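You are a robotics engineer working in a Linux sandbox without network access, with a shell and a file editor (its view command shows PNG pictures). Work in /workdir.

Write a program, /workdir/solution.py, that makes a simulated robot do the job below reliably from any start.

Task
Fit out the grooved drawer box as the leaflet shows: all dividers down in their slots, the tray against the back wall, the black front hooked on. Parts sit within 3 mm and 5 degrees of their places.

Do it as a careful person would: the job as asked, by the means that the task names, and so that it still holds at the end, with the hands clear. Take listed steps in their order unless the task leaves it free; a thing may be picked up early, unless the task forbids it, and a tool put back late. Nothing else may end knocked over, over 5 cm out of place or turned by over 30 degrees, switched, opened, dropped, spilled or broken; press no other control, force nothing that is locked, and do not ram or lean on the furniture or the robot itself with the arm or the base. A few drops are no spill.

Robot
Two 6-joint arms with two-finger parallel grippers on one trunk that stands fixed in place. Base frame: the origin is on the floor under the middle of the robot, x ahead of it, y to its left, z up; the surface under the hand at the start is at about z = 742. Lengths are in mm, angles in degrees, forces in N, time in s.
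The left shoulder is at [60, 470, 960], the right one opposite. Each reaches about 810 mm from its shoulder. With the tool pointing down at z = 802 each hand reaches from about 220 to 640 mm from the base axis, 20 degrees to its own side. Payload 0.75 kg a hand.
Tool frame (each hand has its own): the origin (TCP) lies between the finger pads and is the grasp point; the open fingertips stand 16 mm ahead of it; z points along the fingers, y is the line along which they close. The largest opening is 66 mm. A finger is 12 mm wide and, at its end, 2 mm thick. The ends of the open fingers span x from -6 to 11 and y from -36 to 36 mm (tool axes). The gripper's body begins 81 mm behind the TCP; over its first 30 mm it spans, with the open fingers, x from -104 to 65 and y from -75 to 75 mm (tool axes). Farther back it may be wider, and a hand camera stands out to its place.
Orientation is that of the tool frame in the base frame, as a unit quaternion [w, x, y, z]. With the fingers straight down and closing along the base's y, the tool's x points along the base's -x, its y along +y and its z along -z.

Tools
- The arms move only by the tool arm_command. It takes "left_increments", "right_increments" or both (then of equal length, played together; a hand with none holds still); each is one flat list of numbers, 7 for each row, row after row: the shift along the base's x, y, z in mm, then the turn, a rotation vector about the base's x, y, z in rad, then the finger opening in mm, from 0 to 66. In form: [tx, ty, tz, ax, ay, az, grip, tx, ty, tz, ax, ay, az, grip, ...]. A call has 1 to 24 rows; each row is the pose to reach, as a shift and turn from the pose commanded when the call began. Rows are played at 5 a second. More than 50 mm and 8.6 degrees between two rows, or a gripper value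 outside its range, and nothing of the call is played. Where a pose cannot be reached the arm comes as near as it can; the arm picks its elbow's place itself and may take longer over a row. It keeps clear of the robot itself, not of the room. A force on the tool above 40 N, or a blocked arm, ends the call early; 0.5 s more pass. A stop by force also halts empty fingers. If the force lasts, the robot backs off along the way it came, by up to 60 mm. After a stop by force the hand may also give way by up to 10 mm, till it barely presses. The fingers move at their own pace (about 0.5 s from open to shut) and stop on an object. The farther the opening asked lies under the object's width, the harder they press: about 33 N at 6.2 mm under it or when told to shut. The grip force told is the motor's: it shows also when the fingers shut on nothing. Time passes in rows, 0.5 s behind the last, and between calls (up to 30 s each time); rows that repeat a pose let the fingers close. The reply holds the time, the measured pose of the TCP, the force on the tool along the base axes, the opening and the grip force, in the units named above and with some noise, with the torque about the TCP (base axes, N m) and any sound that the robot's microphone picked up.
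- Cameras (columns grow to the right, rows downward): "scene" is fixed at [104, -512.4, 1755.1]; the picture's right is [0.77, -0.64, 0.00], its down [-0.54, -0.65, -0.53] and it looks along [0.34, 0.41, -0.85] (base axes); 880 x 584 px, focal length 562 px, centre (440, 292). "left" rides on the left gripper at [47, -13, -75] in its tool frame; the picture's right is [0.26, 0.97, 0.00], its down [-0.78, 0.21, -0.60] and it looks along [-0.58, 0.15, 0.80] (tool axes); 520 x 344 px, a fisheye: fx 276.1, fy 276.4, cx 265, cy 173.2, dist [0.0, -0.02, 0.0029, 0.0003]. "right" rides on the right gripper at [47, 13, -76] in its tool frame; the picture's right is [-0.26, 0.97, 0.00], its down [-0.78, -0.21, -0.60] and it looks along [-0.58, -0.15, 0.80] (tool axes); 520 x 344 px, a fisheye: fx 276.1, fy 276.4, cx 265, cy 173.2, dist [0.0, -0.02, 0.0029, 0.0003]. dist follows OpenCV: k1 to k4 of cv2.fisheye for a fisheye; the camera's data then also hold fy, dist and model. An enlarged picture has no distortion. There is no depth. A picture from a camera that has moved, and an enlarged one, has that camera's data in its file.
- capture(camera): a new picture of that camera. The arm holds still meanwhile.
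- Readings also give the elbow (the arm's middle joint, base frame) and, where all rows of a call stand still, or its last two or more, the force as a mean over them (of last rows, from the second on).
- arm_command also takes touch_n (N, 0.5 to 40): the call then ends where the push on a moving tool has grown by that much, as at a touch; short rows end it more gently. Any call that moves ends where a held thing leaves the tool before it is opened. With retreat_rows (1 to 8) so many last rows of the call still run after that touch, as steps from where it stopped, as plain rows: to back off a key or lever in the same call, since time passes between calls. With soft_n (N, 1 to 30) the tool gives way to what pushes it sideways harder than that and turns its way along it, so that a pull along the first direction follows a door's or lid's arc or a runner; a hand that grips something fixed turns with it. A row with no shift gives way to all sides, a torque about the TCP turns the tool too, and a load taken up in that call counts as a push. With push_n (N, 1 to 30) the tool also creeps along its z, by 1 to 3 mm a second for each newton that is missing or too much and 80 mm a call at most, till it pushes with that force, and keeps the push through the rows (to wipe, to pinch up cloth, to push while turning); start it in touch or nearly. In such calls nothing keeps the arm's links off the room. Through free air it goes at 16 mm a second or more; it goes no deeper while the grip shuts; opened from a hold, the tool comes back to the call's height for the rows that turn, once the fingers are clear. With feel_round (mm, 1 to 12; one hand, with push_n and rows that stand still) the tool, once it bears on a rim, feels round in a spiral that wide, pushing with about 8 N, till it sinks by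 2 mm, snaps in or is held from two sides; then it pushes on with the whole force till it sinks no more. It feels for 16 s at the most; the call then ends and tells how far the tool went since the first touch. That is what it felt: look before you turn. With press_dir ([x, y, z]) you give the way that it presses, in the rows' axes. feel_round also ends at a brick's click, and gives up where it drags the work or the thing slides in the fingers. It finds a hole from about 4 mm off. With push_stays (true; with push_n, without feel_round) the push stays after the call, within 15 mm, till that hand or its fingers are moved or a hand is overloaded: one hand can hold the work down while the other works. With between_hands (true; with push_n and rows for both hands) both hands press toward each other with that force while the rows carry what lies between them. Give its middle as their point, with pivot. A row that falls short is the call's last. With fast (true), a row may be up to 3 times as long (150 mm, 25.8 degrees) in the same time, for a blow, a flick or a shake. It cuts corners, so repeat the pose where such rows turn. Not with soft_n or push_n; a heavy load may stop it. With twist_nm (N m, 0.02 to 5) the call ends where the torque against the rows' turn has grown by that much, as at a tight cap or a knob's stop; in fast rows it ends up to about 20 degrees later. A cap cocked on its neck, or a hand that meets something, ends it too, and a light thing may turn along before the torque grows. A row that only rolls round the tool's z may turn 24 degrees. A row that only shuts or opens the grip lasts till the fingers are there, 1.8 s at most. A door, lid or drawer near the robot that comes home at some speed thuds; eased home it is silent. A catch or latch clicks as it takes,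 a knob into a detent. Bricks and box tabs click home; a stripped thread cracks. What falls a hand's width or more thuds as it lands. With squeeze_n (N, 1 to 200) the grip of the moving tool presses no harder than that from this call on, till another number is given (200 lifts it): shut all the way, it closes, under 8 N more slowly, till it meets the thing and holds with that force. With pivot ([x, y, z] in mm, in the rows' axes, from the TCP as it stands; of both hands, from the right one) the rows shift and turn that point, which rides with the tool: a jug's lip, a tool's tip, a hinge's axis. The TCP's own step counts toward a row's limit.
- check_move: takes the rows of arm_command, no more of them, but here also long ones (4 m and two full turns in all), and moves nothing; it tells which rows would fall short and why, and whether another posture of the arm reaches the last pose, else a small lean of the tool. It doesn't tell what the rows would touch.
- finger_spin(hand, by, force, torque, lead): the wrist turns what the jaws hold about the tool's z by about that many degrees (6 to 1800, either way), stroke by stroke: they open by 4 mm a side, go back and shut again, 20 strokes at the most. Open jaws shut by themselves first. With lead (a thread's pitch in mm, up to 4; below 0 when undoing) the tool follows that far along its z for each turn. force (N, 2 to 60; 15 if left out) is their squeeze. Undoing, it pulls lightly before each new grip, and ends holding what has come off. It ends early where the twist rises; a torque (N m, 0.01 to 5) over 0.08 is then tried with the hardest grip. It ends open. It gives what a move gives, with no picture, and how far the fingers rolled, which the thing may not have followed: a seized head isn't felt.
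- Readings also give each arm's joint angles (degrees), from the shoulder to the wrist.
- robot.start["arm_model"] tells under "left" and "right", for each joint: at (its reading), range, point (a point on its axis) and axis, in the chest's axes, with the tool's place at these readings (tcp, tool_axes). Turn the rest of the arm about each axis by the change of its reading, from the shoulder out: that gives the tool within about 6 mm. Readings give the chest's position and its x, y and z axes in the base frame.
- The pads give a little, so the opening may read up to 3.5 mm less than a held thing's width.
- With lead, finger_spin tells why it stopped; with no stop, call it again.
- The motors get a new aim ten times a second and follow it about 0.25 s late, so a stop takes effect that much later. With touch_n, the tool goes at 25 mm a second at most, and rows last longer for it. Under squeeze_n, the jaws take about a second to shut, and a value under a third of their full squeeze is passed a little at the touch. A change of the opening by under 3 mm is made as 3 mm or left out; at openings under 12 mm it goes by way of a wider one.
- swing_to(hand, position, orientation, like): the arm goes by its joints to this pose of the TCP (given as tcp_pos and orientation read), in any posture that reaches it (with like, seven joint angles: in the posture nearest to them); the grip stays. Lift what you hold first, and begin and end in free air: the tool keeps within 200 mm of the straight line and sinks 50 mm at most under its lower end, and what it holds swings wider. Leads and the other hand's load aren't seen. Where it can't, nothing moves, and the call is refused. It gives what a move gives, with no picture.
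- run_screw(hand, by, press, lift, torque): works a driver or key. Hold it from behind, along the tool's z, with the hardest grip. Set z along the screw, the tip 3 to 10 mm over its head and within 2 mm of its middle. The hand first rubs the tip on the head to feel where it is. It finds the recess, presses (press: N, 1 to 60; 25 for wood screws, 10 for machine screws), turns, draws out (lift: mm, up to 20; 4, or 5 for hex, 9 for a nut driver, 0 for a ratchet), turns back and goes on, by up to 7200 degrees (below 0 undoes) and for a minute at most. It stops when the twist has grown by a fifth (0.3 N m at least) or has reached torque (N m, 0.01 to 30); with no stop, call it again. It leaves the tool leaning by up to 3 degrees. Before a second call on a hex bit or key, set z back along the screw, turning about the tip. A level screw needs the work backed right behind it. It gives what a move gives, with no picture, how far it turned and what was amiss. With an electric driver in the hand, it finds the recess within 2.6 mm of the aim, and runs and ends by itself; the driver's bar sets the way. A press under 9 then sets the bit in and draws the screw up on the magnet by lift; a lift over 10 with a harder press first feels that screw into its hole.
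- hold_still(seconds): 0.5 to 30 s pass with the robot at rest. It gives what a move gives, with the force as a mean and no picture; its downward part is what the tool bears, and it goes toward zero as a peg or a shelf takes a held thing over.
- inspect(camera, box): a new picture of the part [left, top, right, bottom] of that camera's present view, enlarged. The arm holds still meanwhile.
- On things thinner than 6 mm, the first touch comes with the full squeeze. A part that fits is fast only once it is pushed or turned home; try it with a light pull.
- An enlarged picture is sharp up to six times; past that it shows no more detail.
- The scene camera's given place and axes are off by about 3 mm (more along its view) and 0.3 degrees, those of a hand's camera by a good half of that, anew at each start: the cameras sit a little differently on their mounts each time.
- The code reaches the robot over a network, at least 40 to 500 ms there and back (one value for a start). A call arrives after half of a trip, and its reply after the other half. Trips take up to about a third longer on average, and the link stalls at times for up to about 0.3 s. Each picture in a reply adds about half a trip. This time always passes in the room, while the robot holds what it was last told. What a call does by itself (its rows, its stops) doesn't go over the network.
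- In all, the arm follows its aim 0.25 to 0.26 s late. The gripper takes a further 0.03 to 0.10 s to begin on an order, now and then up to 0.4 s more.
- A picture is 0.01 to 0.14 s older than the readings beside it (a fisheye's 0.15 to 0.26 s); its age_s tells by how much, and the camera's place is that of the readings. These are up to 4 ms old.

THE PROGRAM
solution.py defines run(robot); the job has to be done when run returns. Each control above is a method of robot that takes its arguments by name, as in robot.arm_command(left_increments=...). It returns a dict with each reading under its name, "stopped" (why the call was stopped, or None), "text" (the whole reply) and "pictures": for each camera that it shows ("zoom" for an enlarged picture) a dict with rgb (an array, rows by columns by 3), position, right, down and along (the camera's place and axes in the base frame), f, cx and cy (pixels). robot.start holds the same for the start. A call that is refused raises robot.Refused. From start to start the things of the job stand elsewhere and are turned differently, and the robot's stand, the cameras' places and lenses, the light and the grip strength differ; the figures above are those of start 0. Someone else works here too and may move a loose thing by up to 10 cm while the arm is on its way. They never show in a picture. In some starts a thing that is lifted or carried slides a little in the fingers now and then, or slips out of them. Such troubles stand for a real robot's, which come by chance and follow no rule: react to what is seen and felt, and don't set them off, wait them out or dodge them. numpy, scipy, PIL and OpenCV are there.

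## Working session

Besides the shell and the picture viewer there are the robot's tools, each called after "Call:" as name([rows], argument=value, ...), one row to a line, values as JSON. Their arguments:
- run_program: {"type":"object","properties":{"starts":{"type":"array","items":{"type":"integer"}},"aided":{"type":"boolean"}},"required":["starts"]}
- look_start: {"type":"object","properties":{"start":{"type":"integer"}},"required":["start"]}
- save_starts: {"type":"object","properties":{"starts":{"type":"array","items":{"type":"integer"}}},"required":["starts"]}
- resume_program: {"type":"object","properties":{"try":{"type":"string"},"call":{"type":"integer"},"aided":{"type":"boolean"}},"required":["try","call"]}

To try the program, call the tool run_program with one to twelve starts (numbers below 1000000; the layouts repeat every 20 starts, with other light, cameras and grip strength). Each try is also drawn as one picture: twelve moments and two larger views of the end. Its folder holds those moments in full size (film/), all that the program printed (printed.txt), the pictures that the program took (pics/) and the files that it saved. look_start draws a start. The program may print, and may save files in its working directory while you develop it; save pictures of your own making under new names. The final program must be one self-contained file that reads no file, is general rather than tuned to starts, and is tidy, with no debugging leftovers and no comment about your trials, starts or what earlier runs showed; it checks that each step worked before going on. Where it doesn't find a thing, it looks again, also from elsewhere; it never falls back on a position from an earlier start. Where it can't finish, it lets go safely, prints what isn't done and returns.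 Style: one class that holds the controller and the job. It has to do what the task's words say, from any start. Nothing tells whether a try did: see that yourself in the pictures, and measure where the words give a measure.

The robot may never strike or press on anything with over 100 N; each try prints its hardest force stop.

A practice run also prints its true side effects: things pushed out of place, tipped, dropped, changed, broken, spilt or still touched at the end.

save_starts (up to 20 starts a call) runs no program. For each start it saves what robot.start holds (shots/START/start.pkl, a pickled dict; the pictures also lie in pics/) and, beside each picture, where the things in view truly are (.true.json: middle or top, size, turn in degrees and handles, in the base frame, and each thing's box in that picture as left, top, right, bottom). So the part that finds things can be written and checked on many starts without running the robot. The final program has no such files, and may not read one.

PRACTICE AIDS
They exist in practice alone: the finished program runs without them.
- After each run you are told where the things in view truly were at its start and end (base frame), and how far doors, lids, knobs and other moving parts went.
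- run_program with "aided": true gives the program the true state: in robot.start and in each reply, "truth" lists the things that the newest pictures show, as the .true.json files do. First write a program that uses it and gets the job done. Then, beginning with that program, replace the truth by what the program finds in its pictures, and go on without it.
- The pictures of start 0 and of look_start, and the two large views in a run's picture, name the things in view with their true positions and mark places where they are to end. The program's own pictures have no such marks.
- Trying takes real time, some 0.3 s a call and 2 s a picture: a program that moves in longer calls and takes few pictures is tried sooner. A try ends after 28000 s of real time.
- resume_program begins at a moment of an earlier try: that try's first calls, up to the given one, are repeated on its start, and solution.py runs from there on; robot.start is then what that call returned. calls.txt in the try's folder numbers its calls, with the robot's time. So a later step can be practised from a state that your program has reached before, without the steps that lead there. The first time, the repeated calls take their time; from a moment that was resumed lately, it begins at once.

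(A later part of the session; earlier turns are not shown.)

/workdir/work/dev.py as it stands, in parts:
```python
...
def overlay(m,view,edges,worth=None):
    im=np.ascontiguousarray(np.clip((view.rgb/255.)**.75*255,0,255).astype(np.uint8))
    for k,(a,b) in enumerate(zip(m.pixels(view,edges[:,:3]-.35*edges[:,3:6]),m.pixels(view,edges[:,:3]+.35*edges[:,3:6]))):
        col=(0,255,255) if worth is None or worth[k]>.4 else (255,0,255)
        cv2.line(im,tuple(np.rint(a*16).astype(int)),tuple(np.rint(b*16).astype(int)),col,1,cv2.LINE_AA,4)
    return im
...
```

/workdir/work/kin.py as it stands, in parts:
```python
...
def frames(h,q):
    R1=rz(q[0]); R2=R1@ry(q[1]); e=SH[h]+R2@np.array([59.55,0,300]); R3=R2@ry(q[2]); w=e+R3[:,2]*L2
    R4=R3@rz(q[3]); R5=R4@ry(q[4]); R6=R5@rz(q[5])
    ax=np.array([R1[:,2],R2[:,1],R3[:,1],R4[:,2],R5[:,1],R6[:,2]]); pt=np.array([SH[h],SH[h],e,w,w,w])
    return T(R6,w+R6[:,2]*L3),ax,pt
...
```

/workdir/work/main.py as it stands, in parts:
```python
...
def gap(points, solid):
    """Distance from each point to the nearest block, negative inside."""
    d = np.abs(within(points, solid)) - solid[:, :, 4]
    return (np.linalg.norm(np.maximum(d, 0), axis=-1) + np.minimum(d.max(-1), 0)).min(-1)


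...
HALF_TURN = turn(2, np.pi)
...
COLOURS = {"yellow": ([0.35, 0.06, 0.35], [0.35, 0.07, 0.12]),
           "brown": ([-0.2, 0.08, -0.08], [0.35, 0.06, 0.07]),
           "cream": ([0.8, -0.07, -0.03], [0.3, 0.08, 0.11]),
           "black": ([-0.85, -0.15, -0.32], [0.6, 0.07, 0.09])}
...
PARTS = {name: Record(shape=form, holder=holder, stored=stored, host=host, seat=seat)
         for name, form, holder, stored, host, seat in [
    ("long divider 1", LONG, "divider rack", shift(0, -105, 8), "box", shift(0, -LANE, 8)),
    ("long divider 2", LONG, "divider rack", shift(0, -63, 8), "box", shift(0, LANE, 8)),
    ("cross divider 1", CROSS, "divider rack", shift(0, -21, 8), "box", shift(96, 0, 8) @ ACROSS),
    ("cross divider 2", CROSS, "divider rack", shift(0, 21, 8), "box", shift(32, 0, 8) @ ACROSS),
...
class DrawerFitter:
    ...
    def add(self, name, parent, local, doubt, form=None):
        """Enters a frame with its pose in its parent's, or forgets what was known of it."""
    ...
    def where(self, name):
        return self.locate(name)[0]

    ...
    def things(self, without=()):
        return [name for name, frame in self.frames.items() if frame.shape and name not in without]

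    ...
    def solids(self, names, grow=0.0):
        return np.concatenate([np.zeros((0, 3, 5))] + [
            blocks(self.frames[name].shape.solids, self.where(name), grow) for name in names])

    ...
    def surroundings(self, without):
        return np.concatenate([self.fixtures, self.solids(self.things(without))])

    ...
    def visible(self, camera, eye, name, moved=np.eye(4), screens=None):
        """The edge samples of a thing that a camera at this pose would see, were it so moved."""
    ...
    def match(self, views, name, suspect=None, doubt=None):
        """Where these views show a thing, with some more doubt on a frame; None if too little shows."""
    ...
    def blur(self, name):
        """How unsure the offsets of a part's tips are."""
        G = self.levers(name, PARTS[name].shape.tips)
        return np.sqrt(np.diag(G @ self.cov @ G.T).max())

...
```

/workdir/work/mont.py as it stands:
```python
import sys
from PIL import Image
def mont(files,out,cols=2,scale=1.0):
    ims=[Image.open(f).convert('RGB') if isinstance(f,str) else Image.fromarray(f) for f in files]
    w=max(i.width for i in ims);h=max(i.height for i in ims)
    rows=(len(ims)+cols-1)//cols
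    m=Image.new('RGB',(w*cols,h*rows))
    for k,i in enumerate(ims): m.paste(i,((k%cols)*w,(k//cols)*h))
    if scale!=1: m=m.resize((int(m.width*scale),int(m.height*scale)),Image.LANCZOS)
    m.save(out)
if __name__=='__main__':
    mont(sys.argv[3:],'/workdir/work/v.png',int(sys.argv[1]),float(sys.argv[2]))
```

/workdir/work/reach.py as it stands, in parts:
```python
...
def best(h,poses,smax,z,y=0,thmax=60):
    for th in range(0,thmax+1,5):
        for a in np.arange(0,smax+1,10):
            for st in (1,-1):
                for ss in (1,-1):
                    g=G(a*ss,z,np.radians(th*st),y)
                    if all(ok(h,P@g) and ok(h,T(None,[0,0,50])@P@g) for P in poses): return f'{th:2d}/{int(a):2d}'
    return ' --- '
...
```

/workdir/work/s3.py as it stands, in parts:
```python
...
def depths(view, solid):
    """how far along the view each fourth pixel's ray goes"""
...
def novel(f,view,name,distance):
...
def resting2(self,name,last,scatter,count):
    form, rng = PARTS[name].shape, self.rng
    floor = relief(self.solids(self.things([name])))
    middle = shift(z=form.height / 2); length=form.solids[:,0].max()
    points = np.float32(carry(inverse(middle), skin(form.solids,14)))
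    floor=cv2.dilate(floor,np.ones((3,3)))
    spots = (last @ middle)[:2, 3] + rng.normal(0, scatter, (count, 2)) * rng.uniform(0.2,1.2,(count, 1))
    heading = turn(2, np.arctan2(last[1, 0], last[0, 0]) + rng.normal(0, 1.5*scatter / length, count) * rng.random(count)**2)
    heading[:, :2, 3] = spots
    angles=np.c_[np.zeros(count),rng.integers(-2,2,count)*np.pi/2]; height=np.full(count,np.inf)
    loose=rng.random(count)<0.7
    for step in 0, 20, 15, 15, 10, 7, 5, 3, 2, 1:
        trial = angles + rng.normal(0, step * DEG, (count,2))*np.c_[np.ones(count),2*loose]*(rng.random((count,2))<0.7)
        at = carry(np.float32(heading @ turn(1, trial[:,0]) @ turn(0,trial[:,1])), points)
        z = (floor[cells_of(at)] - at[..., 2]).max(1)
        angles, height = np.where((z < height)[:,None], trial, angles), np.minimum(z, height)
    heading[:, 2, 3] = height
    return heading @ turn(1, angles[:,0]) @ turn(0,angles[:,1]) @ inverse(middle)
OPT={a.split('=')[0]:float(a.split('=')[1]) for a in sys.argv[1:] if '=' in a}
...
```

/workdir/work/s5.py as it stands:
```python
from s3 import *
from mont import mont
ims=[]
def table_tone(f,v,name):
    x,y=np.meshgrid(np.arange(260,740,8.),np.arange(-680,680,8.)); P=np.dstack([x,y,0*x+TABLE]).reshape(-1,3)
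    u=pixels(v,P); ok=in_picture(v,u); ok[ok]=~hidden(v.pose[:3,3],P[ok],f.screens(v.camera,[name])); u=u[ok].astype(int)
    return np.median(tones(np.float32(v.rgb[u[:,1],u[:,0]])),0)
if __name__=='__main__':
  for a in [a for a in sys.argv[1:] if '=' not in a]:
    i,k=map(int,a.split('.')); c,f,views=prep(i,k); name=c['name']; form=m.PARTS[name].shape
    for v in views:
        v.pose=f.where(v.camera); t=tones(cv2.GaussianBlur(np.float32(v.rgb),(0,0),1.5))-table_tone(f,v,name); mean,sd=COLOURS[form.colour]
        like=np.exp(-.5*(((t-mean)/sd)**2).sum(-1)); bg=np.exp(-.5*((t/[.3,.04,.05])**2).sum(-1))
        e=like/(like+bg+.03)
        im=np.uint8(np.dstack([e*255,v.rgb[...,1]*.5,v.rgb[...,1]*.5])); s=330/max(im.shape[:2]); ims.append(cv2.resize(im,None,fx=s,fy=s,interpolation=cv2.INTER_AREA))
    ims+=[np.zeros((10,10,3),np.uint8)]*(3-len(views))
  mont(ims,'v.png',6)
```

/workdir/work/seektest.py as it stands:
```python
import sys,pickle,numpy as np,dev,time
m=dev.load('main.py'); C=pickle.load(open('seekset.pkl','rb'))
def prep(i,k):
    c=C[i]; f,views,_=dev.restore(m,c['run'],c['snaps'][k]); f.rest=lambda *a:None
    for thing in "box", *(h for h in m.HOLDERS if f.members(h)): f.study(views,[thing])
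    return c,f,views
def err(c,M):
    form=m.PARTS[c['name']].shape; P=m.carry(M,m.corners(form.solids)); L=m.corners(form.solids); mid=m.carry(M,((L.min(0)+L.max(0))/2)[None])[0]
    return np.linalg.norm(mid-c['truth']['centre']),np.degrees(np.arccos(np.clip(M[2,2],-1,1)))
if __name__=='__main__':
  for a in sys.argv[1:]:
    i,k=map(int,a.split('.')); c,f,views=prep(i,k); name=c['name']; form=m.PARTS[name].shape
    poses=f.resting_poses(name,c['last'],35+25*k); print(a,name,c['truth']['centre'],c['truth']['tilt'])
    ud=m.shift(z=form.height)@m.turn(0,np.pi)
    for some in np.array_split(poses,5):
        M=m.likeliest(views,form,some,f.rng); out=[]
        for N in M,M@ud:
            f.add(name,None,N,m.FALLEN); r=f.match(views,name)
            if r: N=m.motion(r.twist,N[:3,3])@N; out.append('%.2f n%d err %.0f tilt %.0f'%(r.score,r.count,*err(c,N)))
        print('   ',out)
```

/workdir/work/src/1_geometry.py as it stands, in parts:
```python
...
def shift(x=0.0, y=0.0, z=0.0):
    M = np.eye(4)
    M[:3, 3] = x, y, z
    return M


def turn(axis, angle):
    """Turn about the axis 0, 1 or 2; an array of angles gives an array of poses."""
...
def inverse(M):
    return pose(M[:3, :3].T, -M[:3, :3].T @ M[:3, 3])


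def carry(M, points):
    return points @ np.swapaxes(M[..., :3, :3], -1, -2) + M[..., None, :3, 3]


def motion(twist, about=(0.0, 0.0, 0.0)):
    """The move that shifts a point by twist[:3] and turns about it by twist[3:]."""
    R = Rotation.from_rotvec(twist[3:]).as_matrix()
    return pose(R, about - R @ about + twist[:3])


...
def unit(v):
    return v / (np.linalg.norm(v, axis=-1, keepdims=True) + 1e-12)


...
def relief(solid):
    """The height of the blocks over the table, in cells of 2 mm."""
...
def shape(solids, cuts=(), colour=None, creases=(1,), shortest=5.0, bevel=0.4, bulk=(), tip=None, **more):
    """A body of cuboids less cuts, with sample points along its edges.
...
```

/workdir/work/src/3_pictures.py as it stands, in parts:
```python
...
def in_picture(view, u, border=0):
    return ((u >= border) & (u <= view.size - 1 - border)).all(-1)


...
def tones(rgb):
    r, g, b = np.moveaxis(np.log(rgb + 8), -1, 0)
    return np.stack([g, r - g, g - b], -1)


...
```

View /workdir/work/v.png

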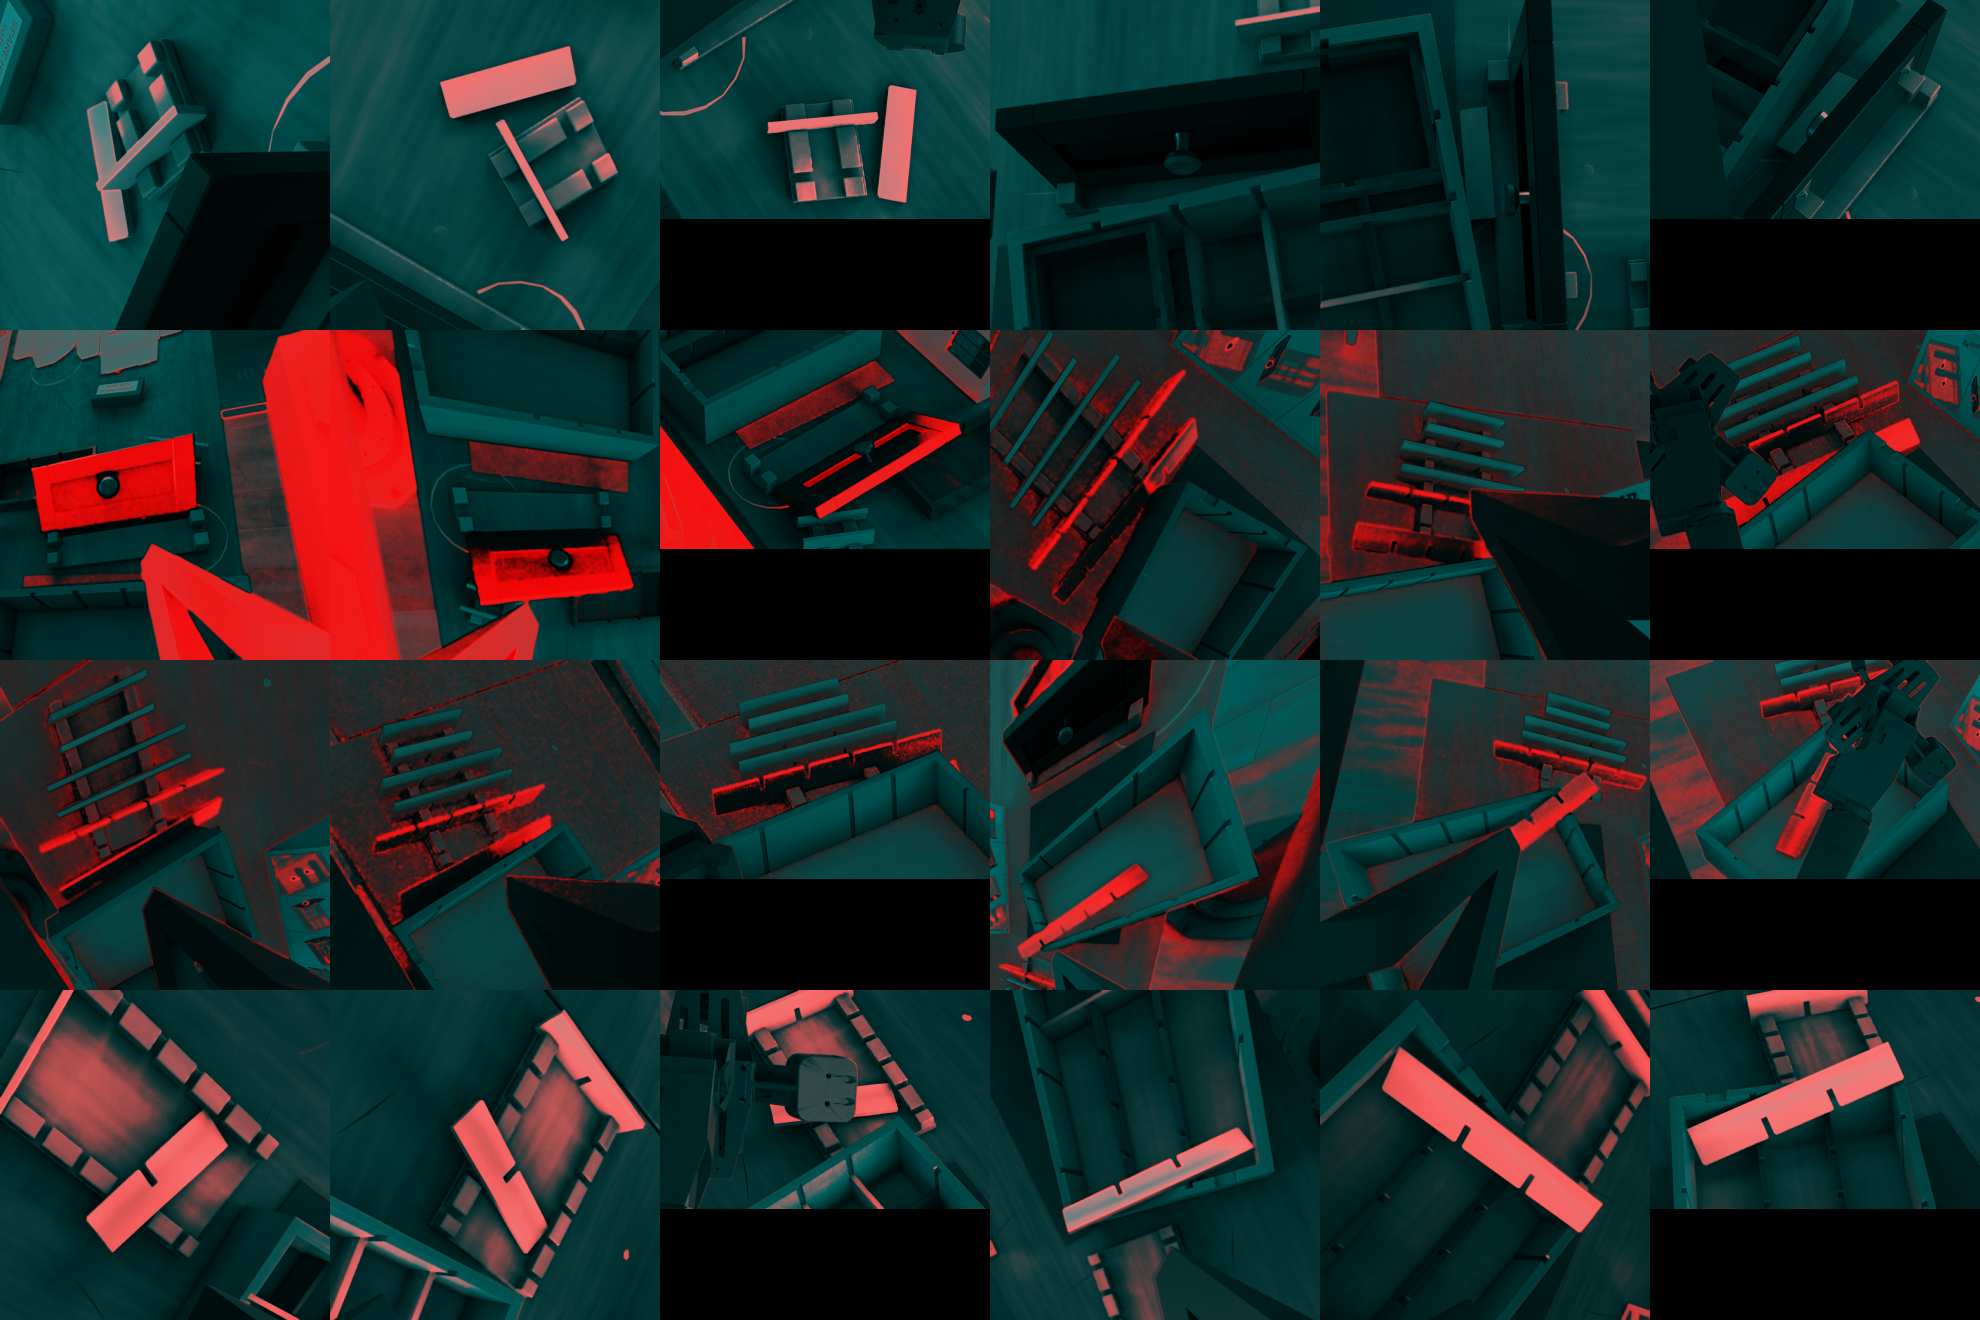

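```bash
cd /workdir/work; cat > s6.py <<'E'
import sys,time,numpy as np,cv2,dev
from s3 import *
from s5 import table_tone
import s3
def colour(f,v,name):
    form=PARTS[name].shape; mean,sd=COLOURS[form.colour]
    t=tones(cv2.resize(np.float32(v.rgb),v.depth.shape[::-1],interpolation=cv2.INTER_AREA))-table_tone(f,v,name)
    like=np.exp(-.5*(((t-mean)/np.multiply(sd,[OPT.get('bw',1.6),1.2,1.2]))**2).sum(-1)); bg=np.exp(-.5*((t/[.4,.04,.05])**2).sum(-1))
    e=like/(like+bg+.05)
    same=depths(v,f.solids([n for n in f.things([name]) if f.frames[n].shape.colour==form.colour],2))
    v.tint=np.where(same<5000,0,e-OPT.get('e',.35))
def likeliest3(views, form, poses, rng, keep=4):
    half=np.array([*form.solids[0,:2,1],form.height/2]); middle=shift(z=half[2]); poses=poses@middle
    rows=[]
    for a in range(3):
        count=int(np.sqrt(half[a])*0.9)
        for s,t,c in product((-1,1),(-1,1),(np.arange(count)+.5)/count*2-1):
            rows.append([np.roll([c,s,t],a)*half,np.roll([1/count,0,0],a)*half,np.roll([0,s,0],a),np.roll([0,0,t],a)])
    P,S,N1,N2=np.float32(rows).transpose(1,0,2)
    inner=np.float32(rng.uniform(-.9,.9,(40,3))*half); faces=half.prod()/half; faces/=faces.max()
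    def rate(poses,k,tolerance):
        scores = np.zeros(len(poses))
        for view in views:
            local=np.float32(inverse(view.pose)@poses)
            eye=-(local[:,None,:3,3]@local[:,:3,:3])[:,0]
            rim=(eye@N1.T>(P*N1).sum(1))^(eye@N2.T>(P*N2).sum(1))
            p=carry(local,np.concatenate([P,P+S,inner])); u=p[...,:2]/p[...,2:]*np.float32(view.f)+np.float32(view.centre)
            x, y = np.moveaxis(np.clip(np.rint(u), 0, view.size - 1).astype(int), -1, 0)
            free=in_picture(view,u)&(p[...,2]<view.depth[y//4,x//4]+6)
            n=len(P); along=u[:,n:2*n]-u[:,:n]
            way = np.rint(np.arctan2(along[..., 0], -along[..., 1]) / (np.pi / 12)).astype(int) % 12
            hit=1/(1+(view.fresh[way, y[:,:n], x[:,:n]] / (tolerance * view.scale))**2)
            if k not in view.chance:
                small=1/(1+(view.fresh[:,2::4,2::4]/(tolerance*view.scale))**2)
                view.chance[k]=np.stack([cv2.blur(s,(int(OPT.get('r',60)*view.scale/4)|1,)*2) for s in small])
            ch=view.chance[k]; hit=hit-OPT.get('c',1)*ch[way,np.minimum(y[:,:n]//4,ch.shape[1]-1),np.minimum(x[:,:n]//4,ch.shape[2]-1)]-OPT.get('b',0)
            w=(np.hypot(along[...,0],along[...,1])/view.scale)**OPT.get('p',1)
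            scores += (free[:,:n]*rim*hit*w).sum(1)/((np.abs(S).sum(1)**OPT.get('p',1)).sum()/2)
            scores += OPT.get('l',.7)*(np.abs(unit(eye))@faces)*(free*view.tint[y//4,x//4])[:,2*n:].mean(1)
        return scores
    for k, tolerance in enumerate(np.geomspace(OPT.get('t0',7), OPT.get('t1',1.5), 12)):
        if k:
            steps = (rng.normal(size=(1200, 6)) * rng.random((1200, 1)) * tolerance * [3, 1, 1, 1.5 / half[1:].max(), 1 / half[0], 1 / half[0]])*(rng.random((1200,6))<OPT.get('m',.6))
            moves=np.tile(np.eye(4),(1200,1,1)); moves[:,:3,:3]=Rotation.from_rotvec(steps[:,3:]).as_matrix(); moves[:,:3,3]=steps[:,:3]
            poses = np.concatenate([poses, poses[rng.integers(len(poses), size=1200)] @ moves])
        order=np.argsort(-rate(poses,k,tolerance))[:2000]; poses=poses[order]
        cell=np.rint(poses[:,:3,3]/OPT.get('g',25)).astype(int)
        _,group=np.unique(cell,axis=0,return_inverse=True); rank=np.zeros(len(poses),int); seen={}
        for i,g in enumerate(group): rank[i]=seen[g]=seen.get(g,-1)+1
        poses=poses[rank<(max(2,int(20*0.8**k)) if k<11 else 1)][:int(300*0.8**k) if k<11 else keep]
    return poses@inverse(middle)
def variants(form):
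    ud=shift(z=form.height)@turn(0,np.pi)
    return [np.eye(4),ud]+([HALF_TURN,HALF_TURN@ud] if form.sided else [])
if __name__=='__main__':
  ids=[a for a in sys.argv[1:] if '=' not in a] or [f'{i}.0' for i in range(len(C)) if i not in (12,25)]
  good=0
  for a in ids:
    i,k=map(int,a.split('.')); c,f,views=prep(i,k); name=c['name']; form=m.PARTS[name].shape; f.rng=np.random.default_rng(int(OPT.get('s',0)))
    t=time.time(); poses=resting2(f,name,c['last'],45+25*k,int(OPT.get('n',6000))); t1=time.time()
    for v in views: novel(f,v,name,np.linalg.norm(poses[:,:3,3].mean(0)-f.where(v.camera)[:3,3])); colour(f,v,name)
    t2=time.time(); best=likeliest3(views,form,poses,f.rng); t3=time.time(); out=[]
    others=f.solids(f.things([name]))
    for j,M in enumerate(best):
        for V in variants(form):
            N=M@V; f.add(name,None,N,m.FALLEN); r=f.match(views,name)
            if r:
                N=m.motion(r.twist,N[:3,3])@N
                if np.mean(gap(carry(N,form.edges[:,:3]),others)<1)<.4: out.append(((r.score-.4)*r.count**.3,j,r.score,r.count,*err(c,N)))
    out.sort(reverse=True); ok=bool(out) and out[0][2]>.55 and out[0][4]<16; good+=ok
    print(a,name,c['truth']['tilt'],'OK ' if ok else 'BAD','e%.0f t%.0f'%err(c,best[0]),['#%d %.2f n%d e%.0f t%.0f'%o[1:] for o in out[:3]],'%.1f %.1f %.1f %.1f'%(t1-t,t2-t1,t3-t2,time.time()-t3),flush=True)
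  print(good,len(ids))
E
H="11.0 11.1 31.0 31.1 21.0 21.1 10.0 10.1 36.0 36.1 22.0 45.0 46.0"; python3 s6.py $H > o1 & python3 s6.py $H p=.5 > o2; wait; cat o1 o2
```

```text
11.0 long divider 1 128 OK  e5 t129 ['#0 0.56 n290 e6 t128', '#1 0.56 n290 e6 t128', '#0 0.55 n286 e6 t52'] 0.8 1.3 1.5 0.6
11.1 long divider 1 128 BAD e7 t142 ['#2 0.51 n225 e6 t53', '#0 0.50 n225 e7 t137', '#2 0.50 n228 e7 t138'] 0.6 1.1 1.7 0.7
31.0 long divider 1 132 OK  e26 t161 ['#2 0.62 n298 e10 t19', '#2 0.57 n296 e11 t161', '#0 0.49 n354 e23 t160'] 0.7 1.1 1.4 0.7
31.1 long divider 1 132 BAD e29 t165 ['#0 0.54 n312 e30 t166', '#1 0.53 n314 e27 t166', '#0 0.50 n318 e25 t15'] 0.7 1.3 2.2 0.9
21.0 tray divider 1 72 BAD e98 t5 ['#1 0.53 n96 e78 t175', '#1 0.49 n94 e78 t5', '#3 0.34 n143 e94 t173'] 0.2 0.9 1.4 0.6
21.1 tray divider 1 72 BAD e186 t9 ['#3 0.50 n92 e151 t139', '#3 0.46 n93 e146 t41', '#2 0.36 n118 e95 t9'] 0.1 1.2 1.3 0.7
10.0 front 60 OK  e9 t111 ['#0 0.66 n376 e2 t120', '#2 0.65 n371 e2 t60', '#1 0.64 n375 e2 t120'] 1.7 1.0 2.0 2.1
10.1 front 60 OK  e3 t62 ['#0 0.66 n365 e2 t120', '#2 0.66 n360 e2 t60', '#2 0.59 n359 e2 t120'] 2.1 1.1 2.4 2.1
36.0 tray divider 1 90 OK  e4 t92 ['#2 0.69 n131 e5 t95', '#1 0.66 n140 e5 t96', '#3 0.66 n127 e5 t85'] 0.2 1.2 1.7 0.7
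36.1 tray divider 1 90 OK  e6 t76 ['#3 0.79 n86 e5 t90', '#2 0.78 n98 e5 t90', '#1 0.74 n79 e6 t113'] 0.2 1.2 1.4 0.4
22.0 long divider 1 90 OK  e13 t107 ['#2 0.64 n235 e4 t83', '#0 0.63 n241 e4 t82', '#1 0.63 n240 e3 t84'] 0.6 1.0 1.8 0.8
45.0 tray divider 1 90 OK  e5 t89 ['#1 0.80 n107 e5 t90', '#1 0.78 n108 e5 t91', '#0 0.78 n108 e5 t90'] 0.2 0.9 1.5 0.6
46.0 front 89 OK  e7 t90 ['#0 0.67 n352 e5 t90', '#0 0.66 n358 e5 t90', '#3 0.51 n378 e30 t90'] 2.1 1.1 2.1 2.0
9 13
11.0 long divider 1 128 OK  e7 t127 ['#0 0.57 n295 e6 t128', '#2 0.55 n275 e6 t128', '#1 0.55 n289 e2 t52'] 0.7 1.3 2.1 1.0
11.1 long divider 1 128 OK  e6 t127 ['#0 0.64 n229 e6 t127', '#2 0.52 n226 e7 t137', '#1 0.50 n231 e7 t137'] 0.9 1.4 1.8 0.9
31.0 long divider 1 132 OK  e13 t161 ['#0 0.62 n294 e16 t161', '#0 0.58 n291 e12 t19', '#1 0.50 n370 e23 t22'] 0.7 1.2 1.5 0.7
31.1 long divider 1 132 OK  e29 t166 ['#3 0.64 n223 e13 t166', '#3 0.62 n226 e13 t14', '#1 0.54 n312 e26 t166'] 0.6 1.0 1.6 0.7
21.0 tray divider 1 72 BAD e97 t7 ['#1 0.61 n98 e78 t5', '#1 0.61 n98 e78 t175', '#2 0.41 n95 e79 t7'] 0.2 1.0 1.2 0.6
21.1 tray divider 1 72 BAD e170 t9 ['#2 0.52 n95 e162 t170', '#2 0.46 n94 e167 t8', '#0 0.41 n94 e165 t174'] 0.3 1.3 1.3 0.6
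10.0 front 60 OK  e2 t120 ['#3 0.66 n369 e2 t120', '#3 0.66 n371 e2 t60', '#0 0.66 n374 e2 t60'] 2.1 1.0 1.8 2.0
10.1 front 60 OK  e3 t63 ['#2 0.66 n366 e2 t120', '#1 0.65 n367 e2 t120', '#0 0.56 n360 e2 t61'] 2.1 1.1 2.1 1.9
36.0 tray divider 1 90 OK  e5 t87 ['#3 0.67 n127 e5 t95', '#2 0.66 n130 e5 t90', '#3 0.65 n140 e5 t84'] 0.2 1.1 1.2 0.8
36.1 tray divider 1 90 OK  e6 t100 ['#0 0.78 n87 e5 t90', '#1 0.77 n89 e5 t90', '#3 0.77 n87 e5 t90'] 0.2 1.2 1.4 0.5
22.0 long divider 1 90 OK  e13 t76 ['#1 0.65 n241 e4 t82', '#0 0.63 n240 e4 t82', '#2 0.63 n236 e3 t83'] 0.8 1.1 1.5 0.6
45.0 tray divider 1 90 OK  e5 t87 ['#1 0.81 n107 e5 t91', '#3 0.80 n107 e5 t89', '#1 0.78 n108 e5 t89'] 0.1 1.1 1.1 0.5
46.0 front 89 OK  e9 t85 ['#0 0.66 n352 e5 t89', '#1 0.66 n354 e5 t90', '#0 0.66 n357 e5 t90'] 1.6 1.0 2.2 2.1
11 13
```

```bash
cd /workdir/work; cat > s4.py <<'E'
from s6 import *
from mont import mont
ims=[]
for a in [a for a in sys.argv[1:] if '=' not in a]:
    i,k=map(int,a.split('.')); c,f,views=prep(i,k); name=c['name']; form=m.PARTS[name].shape
    poses=resting2(f,name,c['last'],45+25*k,6000)
    for v in views: novel(f,v,name,np.linalg.norm(poses[:,:3,3].mean(0)-f.where(v.camera)[:3,3])); colour(f,v,name)
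    best=likeliest3(views,form,poses,f.rng); out=[]
    for M in best:
        for V in variants(form):
            N=M@V; f.add(name,None,N,m.FALLEN); r=f.match(views,name)
            if r: out.append(((r.score-.4)*r.count**.3,m.motion(r.twist,N[:3,3])@N))
    N=max(out,key=lambda o:o[0])[1]; f.add(name,None,N,m.FALLEN); print(a,(N@shift(z=form.height/2))[:3,3],err(c,N),c['truth'])
    for v in views:
        v.rgb=np.uint8((v.rgb/255.)**.7*255); v.rgb[v.ridge2>0]=(255,0,0)
        im=dev.overlay(m,v,f.visible(v.camera,v.pose,name)); s=620/max(im.shape[:2]); ims.append(cv2.resize(im,None,fx=s,fy=s,interpolation=cv2.INTER_AREA))
mont(ims,'v.png',3)
E
python3 s4.py 31.0 21.0 p=.5
```

```text
31.0 [425.76 181.19 748.57] (np.float64(10.778169500535487), np.float64(18.990614451516993)) {'name': 'long divider', 'centre': [421.0, 175.0, 756.0], 'size': [328.0, 6.0, 42.0], 'yaw': 0.0, 'tilt': 132, 'foot_top_z': [740.0, 772.0]}
21.0 [ 513.85 -210.19  838.04] (np.float64(93.72738019821853), np.float64(8.527213126490457)) {'name': 'tray divider', 'centre': [528.0, -193.0, 747.0], 'size': [101.0, 6.0, 26.0], 'yaw': -177.0, 'tilt': 72, 'foot_top_z': [740.0, 754.0]}
```

View /workdir/work/v.png

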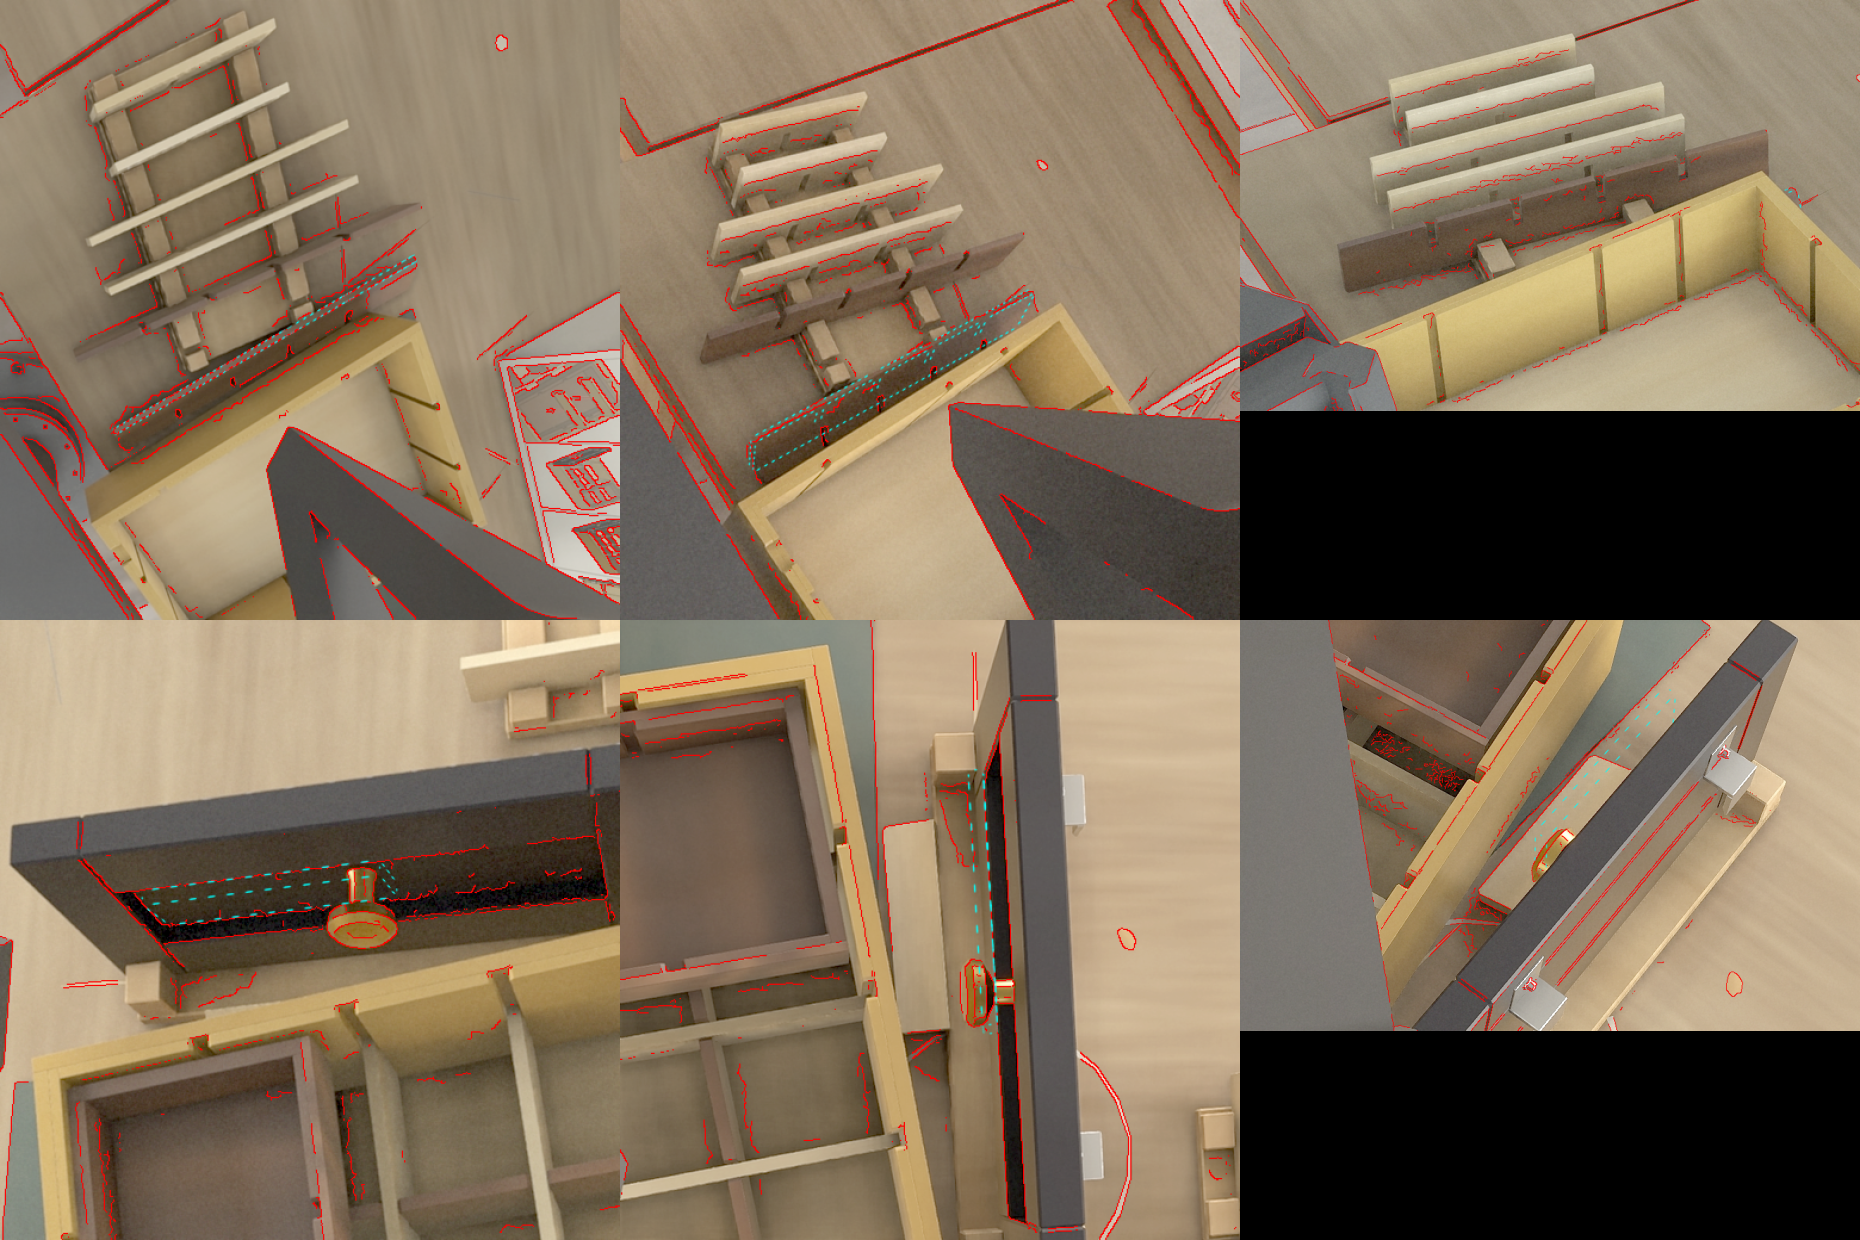

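```bash
cd /workdir/work; python3 - <<'E'
s=open('s6.py').read()
s=s.replace("def likeliest3(views, form, poses, rng, keep=4):","def likeliest3(views, form, poses, rng, solid, keep=4):")
s=s.replace("""        order=np.argsort(-rate(poses,k,tolerance))[:2000]; poses=poses[order]
""","""        sc=rate(poses,k,tolerance); order=np.argsort(-sc)[:500]; poses=poses[order]; sc=sc[order]
        room=gap(np.float32(carry(poses,P)),np.float32(solid))
        sc-=OPT.get('ph',.05)*(np.maximum(-room.min(1)-3,0)+np.maximum(room.min(1)-5,0))
        poses=poses[np.argsort(-sc)]
""")
s=s.replace("likeliest3(views,form,poses,f.rng)","likeliest3(views,form,poses,f.rng,f.surroundings([name]))")
s=s.replace("OPT.get('p',1)","OPT.get('p',.5)")
s=s.replace("    e=like/(like+bg+.05)\n","    e=like/(like+bg+.05); q=OPT.get('q',.3); e=(1-q)*e+q*like**.4\n")
s=s.replace("""if np.mean(gap(carry(N,form.edges[:,:3]),others)<1)<.4: out""","""room=gap(carry(N,form.edges[:,:3]),others)
                if np.mean(room<1)<.4 and gap(carry(N,form.edges[:,:3]),f.surroundings([name])).min()>-6: out""")
open('s6.py','w').write(s)
s=open('s3.py').read()
s=s.replace("    floor = relief(self.solids(self.things([name])))\n","    solid=self.solids(self.things([name])); floor = relief(solid[solid[:,:,4].max(1)>20])\n")
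open('s3.py','w').write(s)
E
python3 s6.py > o1 & python3 s6.py 11.1 11.2 11.3 31.1 31.2 31.3 21.1 21.2 21.3 10.1 10.2 10.3 36.1 36.2 36.3 22.1 45.1 46.1 0.1 > o2; wait; cat o1 o2 | cut -c1-150
```

```text
0.0 long divider 1 90 OK  e2 t88 ['#1 0.59 n317 e2 t90', '#0 0.59 n282 e2 t90', '#2 0.53 n284 e4 t91'] 0.8 1.2 3.4 0.6
1.0 long divider 2 90 OK  e3 t100 ['#1 0.68 n324 e2 t90', '#2 0.68 n323 e2 t90', '#0 0.65 n319 e3 t81'] 0.7 1.2 3.2 0.6
2.0 front 87 OK  e3 t87 ['#1 0.70 n365 e2 t93', '#0 0.70 n365 e2 t87', '#0 0.70 n365 e2 t93'] 1.7 0.8 2.5 0.7
3.0 long divider 1 0 OK  e4 t180 ['#1 0.74 n430 e4 t0', '#0 0.74 n425 e4 t0', '#0 0.65 n439 e4 t180'] 0.6 0.9 2.5 0.7
4.0 long divider 2 90 OK  e4 t91 ['#0 0.57 n389 e4 t90', '#1 0.53 n387 e4 t90', '#0 0.47 n381 e4 t90'] 0.7 0.9 2.5 0.4
5.0 front 0 OK  e7 t179 ['#2 0.60 n339 e4 t0', '#0 0.60 n336 e4 t0', '#3 0.60 n339 e4 t0'] 1.5 0.8 2.8 1.3
6.0 long divider 1 90 OK  e4 t96 ['#2 0.66 n284 e4 t91', '#0 0.61 n255 e4 t91', '#1 0.48 n249 e5 t101'] 0.4 1.1 2.5 0.6
7.0 long divider 2 90 OK  e4 t99 ['#1 0.70 n359 e3 t90', '#2 0.67 n381 e3 t90', '#0 0.65 n394 e3 t90'] 0.6 0.9 2.4 0.7
8.0 long divider 1 90 OK  e3 t81 ['#0 0.59 n251 e3 t100', '#3 0.57 n225 e3 t91', '#3 0.52 n234 e3 t80'] 0.6 1.1 2.4 0.6
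9.0 long divider 2 0 OK  e3 t180 ['#0 0.70 n371 e3 t0', '#2 0.70 n367 e3 t0', '#0 0.61 n372 e3 t180'] 0.5 0.9 2.7 0.9
10.0 front 60 OK  e10 t110 ['#0 0.66 n373 e2 t120', '#1 0.65 n377 e2 t120', '#2 0.65 n373 e2 t120'] 1.8 1.0 2.6 1.9
11.0 long divider 1 128 OK  e6 t124 ['#0 0.57 n295 e6 t128', '#1 0.57 n296 e6 t128', '#1 0.54 n286 e2 t52'] 0.7 1.2 2.7 0.7
13.0 long divider 1 0 OK  e2 t0 ['#0 0.65 n306 e2 t0', '#0 0.63 n319 e2 t180', '#1 0.63 n294 e7 t0'] 0.5 0.9 2.7 0.6
14.0 long divider 2 90 OK  e1 t90 ['#1 0.66 n405 e2 t91', '#2 0.66 n401 e2 t91', '#0 0.66 n411 e2 t91'] 0.5 0.9 2.6 0.7
15.0 front 87 OK  e2 t88 ['#1 0.65 n386 e1 t87', '#0 0.65 n389 e1 t93', '#0 0.65 n387 e1 t87'] 1.6 0.9 2.5 1.0
16.0 long divider 1 90 OK  e8 t90 ['#0 0.74 n438 e9 t90', '#1 0.74 n429 e9 t90', '#3 0.74 n435 e9 t90'] 0.5 0.9 3.5 0.7
17.0 long divider 2 90 OK  e13 t91 ['#0 0.73 n372 e11 t91', '#2 0.73 n372 e11 t91', '#3 0.58 n419 e55 t91'] 0.5 0.9 2.3 0.6
18.0 cross divider 1 90 OK  e13 t91 ['#0 0.79 n301 e12 t90', '#2 0.79 n297 e12 t90', '#1 0.79 n297 e12 t90'] 0.4 0.9 2.7 0.5
19.0 short divider 1 7 OK  e15 t10 ['#0 0.64 n140 e15 t170', '#1 0.63 n146 e16 t170', '#0 0.63 n127 e15 t10'] 0.2 0.5 1.5 0.8
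20.0 short divider 2 0 BAD e18 t6 ['#1 0.51 n155 e32 t136', '#1 0.43 n155 e29 t135', '#3 0.39 n153 e29 t116'] 0.2 0.5 1.5 0.8
21.0 tray divider 1 72 BAD e131 t168 ['#1 0.41 n141 e133 t7', '#2 0.40 n141 e139 t173', '#1 0.40 n144 e133 t173'] 0.1 0.7 1.6 0.5
22.0 long divider 1 90 OK  e12 t78 ['#0 0.64 n240 e4 t83', '#3 0.64 n237 e4 t83', '#1 0.63 n237 e4 t84'] 0.5 0.8 3.0 0.8
23.0 long divider 2 84 OK  e10 t104 ['#1 0.68 n363 e3 t84', '#0 0.68 n364 e3 t84', '#3 0.58 n368 e5 t75'] 0.7 1.0 3.0 0.9
24.0 cross divider 1 90 OK  e4 t85 ['#0 0.66 n303 e4 t86', '#2 0.65 n332 e4 t86', '#0 0.63 n296 e4 t94'] 0.5 1.0 2.7 0.7
26.0 cross divider 2 90 OK  e4 t89 ['#1 0.69 n336 e4 t89', '#2 0.69 n327 e4 t89', '#0 0.68 n318 e4 t89'] 0.5 1.0 2.8 0.7
27.0 short divider 1 90 BAD e5 t89 ['#0 0.54 n223 e6 t90', '#1 0.48 n193 e5 t86'] 0.3 0.9 2.5 0.9
28.0 tray divider 1 90 OK  e2 t86 ['#2 0.74 n107 e2 t89', '#0 0.73 n108 e2 t90', '#0 0.73 n108 e2 t90'] 0.2 0.9 2.2 0.5
29.0 tray divider 2 90 OK  e1 t93 ['#0 0.74 n139 e2 t92', '#0 0.72 n145 e2 t89', '#1 0.70 n139 e2 t90'] 0.1 0.8 1.5 0.3
30.0 front 87 OK  e4 t93 ['#1 0.69 n409 e2 t87', '#1 0.69 n406 e2 t93', '#0 0.69 n409 e2 t87'] 2.0 0.9 2.7 1.1
31.0 long divider 1 132 BAD e31 t160 ['#3 0.48 n361 e52 t20', '#1 0.43 n379 e32 t161', '#3 0.43 n372 e41 t161'] 0.5 0.8 2.3 0.7
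32.0 long divider 2 0 OK  e4 t179 ['#0 0.68 n432 e4 t0', '#1 0.68 n412 e4 t0', '#1 0.64 n434 e4 t180'] 0.5 0.8 2.4 0.7
33.0 short divider 1 88 OK  e6 t88 ['#1 0.79 n171 e5 t88', '#0 0.79 n167 e5 t88', '#1 0.76 n171 e5 t92'] 0.2 0.8 2.7 0.9
34.0 short divider 2 90 OK  e7 t90 ['#0 0.72 n172 e8 t91', '#1 0.71 n173 e8 t89', '#1 0.71 n173 e8 t89'] 0.3 0.9 2.1 0.5
35.0 tray 0 OK  e9 t1 ['#0 0.66 n300 e6 t0', '#3 0.66 n299 e6 t0', '#1 0.40 n299 e32 t43'] 1.7 0.5 2.1 0.5
36.0 tray divider 1 90 OK  e5 t98 ['#1 0.66 n130 e5 t90', '#0 0.66 n128 e5 t94', '#0 0.56 n131 e5 t88'] 0.1 0.7 1.8 0.2
37.0 long divider 2 0 OK  e5 t179 ['#0 0.69 n287 e5 t1', '#2 0.68 n288 e5 t1', '#1 0.68 n290 e5 t1'] 0.5 0.8 2.3 0.6
38.0 cross divider 1 0 BAD e12 t12 ['#3 0.49 n296 e23 t15', '#3 0.48 n304 e19 t164', '#1 0.47 n292 e20 t17'] 0.3 0.7 2.1 0.6
39.0 cross divider 1 90 OK  e6 t89 ['#1 0.68 n255 e6 t91', '#2 0.68 n259 e6 t91', '#0 0.68 n257 e6 t91'] 0.3 0.8 2.1 0.6
40.0 long divider 2 0 OK  e5 t179 ['#0 0.73 n395 e5 t0', '#1 0.73 n402 e5 t0', '#1 0.66 n404 e5 t180'] 0.5 0.8 2.5 0.8
41.0 cross divider 1 13 OK  e6 t13 ['#1 0.81 n318 e5 t13', '#0 0.78 n318 e5 t13', '#0 0.70 n324 e5 t167'] 0.3 0.8 2.3 0.8
42.0 cross divider 2 52 OK  e6 t51 ['#0 0.75 n312 e6 t53', '#1 0.75 n314 e6 t53', '#1 0.65 n316 e6 t127'] 0.4 0.8 2.2 0.3
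43.0 short divider 1 0 OK  e6 t0 ['#1 0.65 n163 e6 t174', '#3 0.63 n153 e6 t0', '#1 0.63 n152 e6 t0'] 0.2 0.7 1.8 1.0
44.0 tray 0 OK  e5 t179 ['#0 0.71 n708 e5 t0', '#2 0.71 n713 e5 t0', '#0 0.72 n365 e5 t180'] 1.6 0.7 2.4 0.6
45.0 tray divider 1 90 OK  e5 t89 ['#0 0.80 n107 e5 t90', '#0 0.80 n107 e5 t90', '#1 0.78 n108 e5 t90'] 0.2 0.9 2.1 0.3
46.0 front 89 OK  e6 t87 ['#0 0.67 n352 e5 t90', '#0 0.66 n357 e5 t90', '#2 0.66 n356 e5 t90'] 1.8 0.8 3.1 2.0
40 45
11.1 long divider 1 128 OK  e9 t112 ['#0 0.58 n206 e7 t112', '#3 0.52 n219 e6 t53', '#3 0.48 n227 e8 t140'] 0.6 1.3 3.5 0.8
11.2 long divider 1 128 BAD e9 t125 ['#1 0.48 n328 e7 t127', '#0 0.46 n318 e7 t129', '#2 0.46 n266 e4 t110'] 0.8 1.4 2.7 0.5
11.3 long divider 1 128 BAD e9 t140 ['#3 0.54 n302 e6 t128', '#2 0.53 n302 e7 t129', '#0 0.50 n303 e8 t136'] 0.5 1.2 2.6 0.6
31.1 long divider 1 132 BAD e142 t99 ['#3 0.28 n376 e132 t99', '#2 0.27 n383 e130 t98', '#1 0.26 n419 e141 t99'] 0.6 1.0 2.7 0.7
31.2 long divider 1 132 BAD e314 t96 ['#2 0.32 n289 e316 t97', '#1 0.31 n284 e314 t91', '#3 0.31 n289 e317 t92'] 0.5 0.9 2.6 0.7
31.3 long divider 1 132 BAD e265 t94 ['#1 0.34 n145 e261 t90', '#3 0.32 n145 e259 t85', '#0 0.31 n145 e262 t92'] 0.5 1.1 2.7 0.4
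21.1 tray divider 1 72 BAD e182 t9 ['#3 0.50 n83 e156 t161', '#2 0.50 n78 e147 t102', '#0 0.43 n91 e177 t12'] 0.1 1.0 1.7 0.4
21.2 tray divider 1 72 OK  e167 t24 ['#2 0.86 n45 e6 t108', '#2 0.81 n48 e6 t72', '#1 0.41 n122 e169 t25'] 0.1 1.0 1.8 0.4
21.3 tray divider 1 72 OK  e10 t62 ['#0 0.55 n52 e8 t66', '#0 0.54 n51 e9 t119', '#1 0.49 n76 e143 t120'] 0.1 1.0 1.8 0.3
10.1 front 60 OK  e3 t62 ['#0 0.60 n361 e2 t60', '#2 0.48 n382 e28 t120', '#1 0.47 n378 e5 t67'] 1.5 0.8 2.6 1.4
10.2 front 60 BAD e8 t112 ['#0 0.53 n336 e1 t119', '#1 0.52 n344 e2 t61', '#0 0.42 n346 e6 t68'] 1.6 0.8 2.4 1.3
10.3 front 60 BAD e358 t85 ['#3 0.24 n273 e389 t92', '#2 0.19 n322 e330 t97', '#1 0.19 n347 e325 t93'] 1.3 1.2 2.5 1.8
36.1 tray divider 1 90 OK  e6 t77 ['#0 0.65 n91 e6 t76', '#0 0.65 n90 e6 t104'] 0.2 1.0 2.2 0.1
36.2 tray divider 1 90 OK  e6 t78 ['#1 0.62 n130 e5 t97', '#0 0.60 n135 e5 t104', '#0 0.59 n136 e6 t76'] 0.1 0.9 1.8 0.2
36.3 tray divider 1 90 OK  e5 t78 ['#0 0.74 n91 e6 t76', '#0 0.73 n89 e6 t104'] 0.1 0.9 1.7 0.2
22.1 long divider 1 90 OK  e4 t95 ['#0 0.62 n436 e4 t90', '#1 0.59 n434 e4 t93', '#2 0.57 n377 e3 t80'] 0.5 1.1 2.5 0.7
45.1 tray divider 1 90 OK  e5 t87 ['#0 0.78 n94 e5 t94', '#1 0.78 n94 e5 t89', '#1 0.77 n94 e5 t91'] 0.1 0.5 1.5 0.2
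46.1 front 89 OK  e6 t88 ['#0 0.70 n388 e5 t89', '#0 0.70 n388 e5 t91', '#1 0.70 n383 e5 t91'] 1.4 1.0 3.1 0.7
0.1 long divider 1 90 OK  e2 t93 ['#1 0.61 n298 e2 t89', '#3 0.60 n333 e2 t90', '#0 0.59 n305 e2 t90'] 0.5 1.0 2.6 0.7
11 19
```

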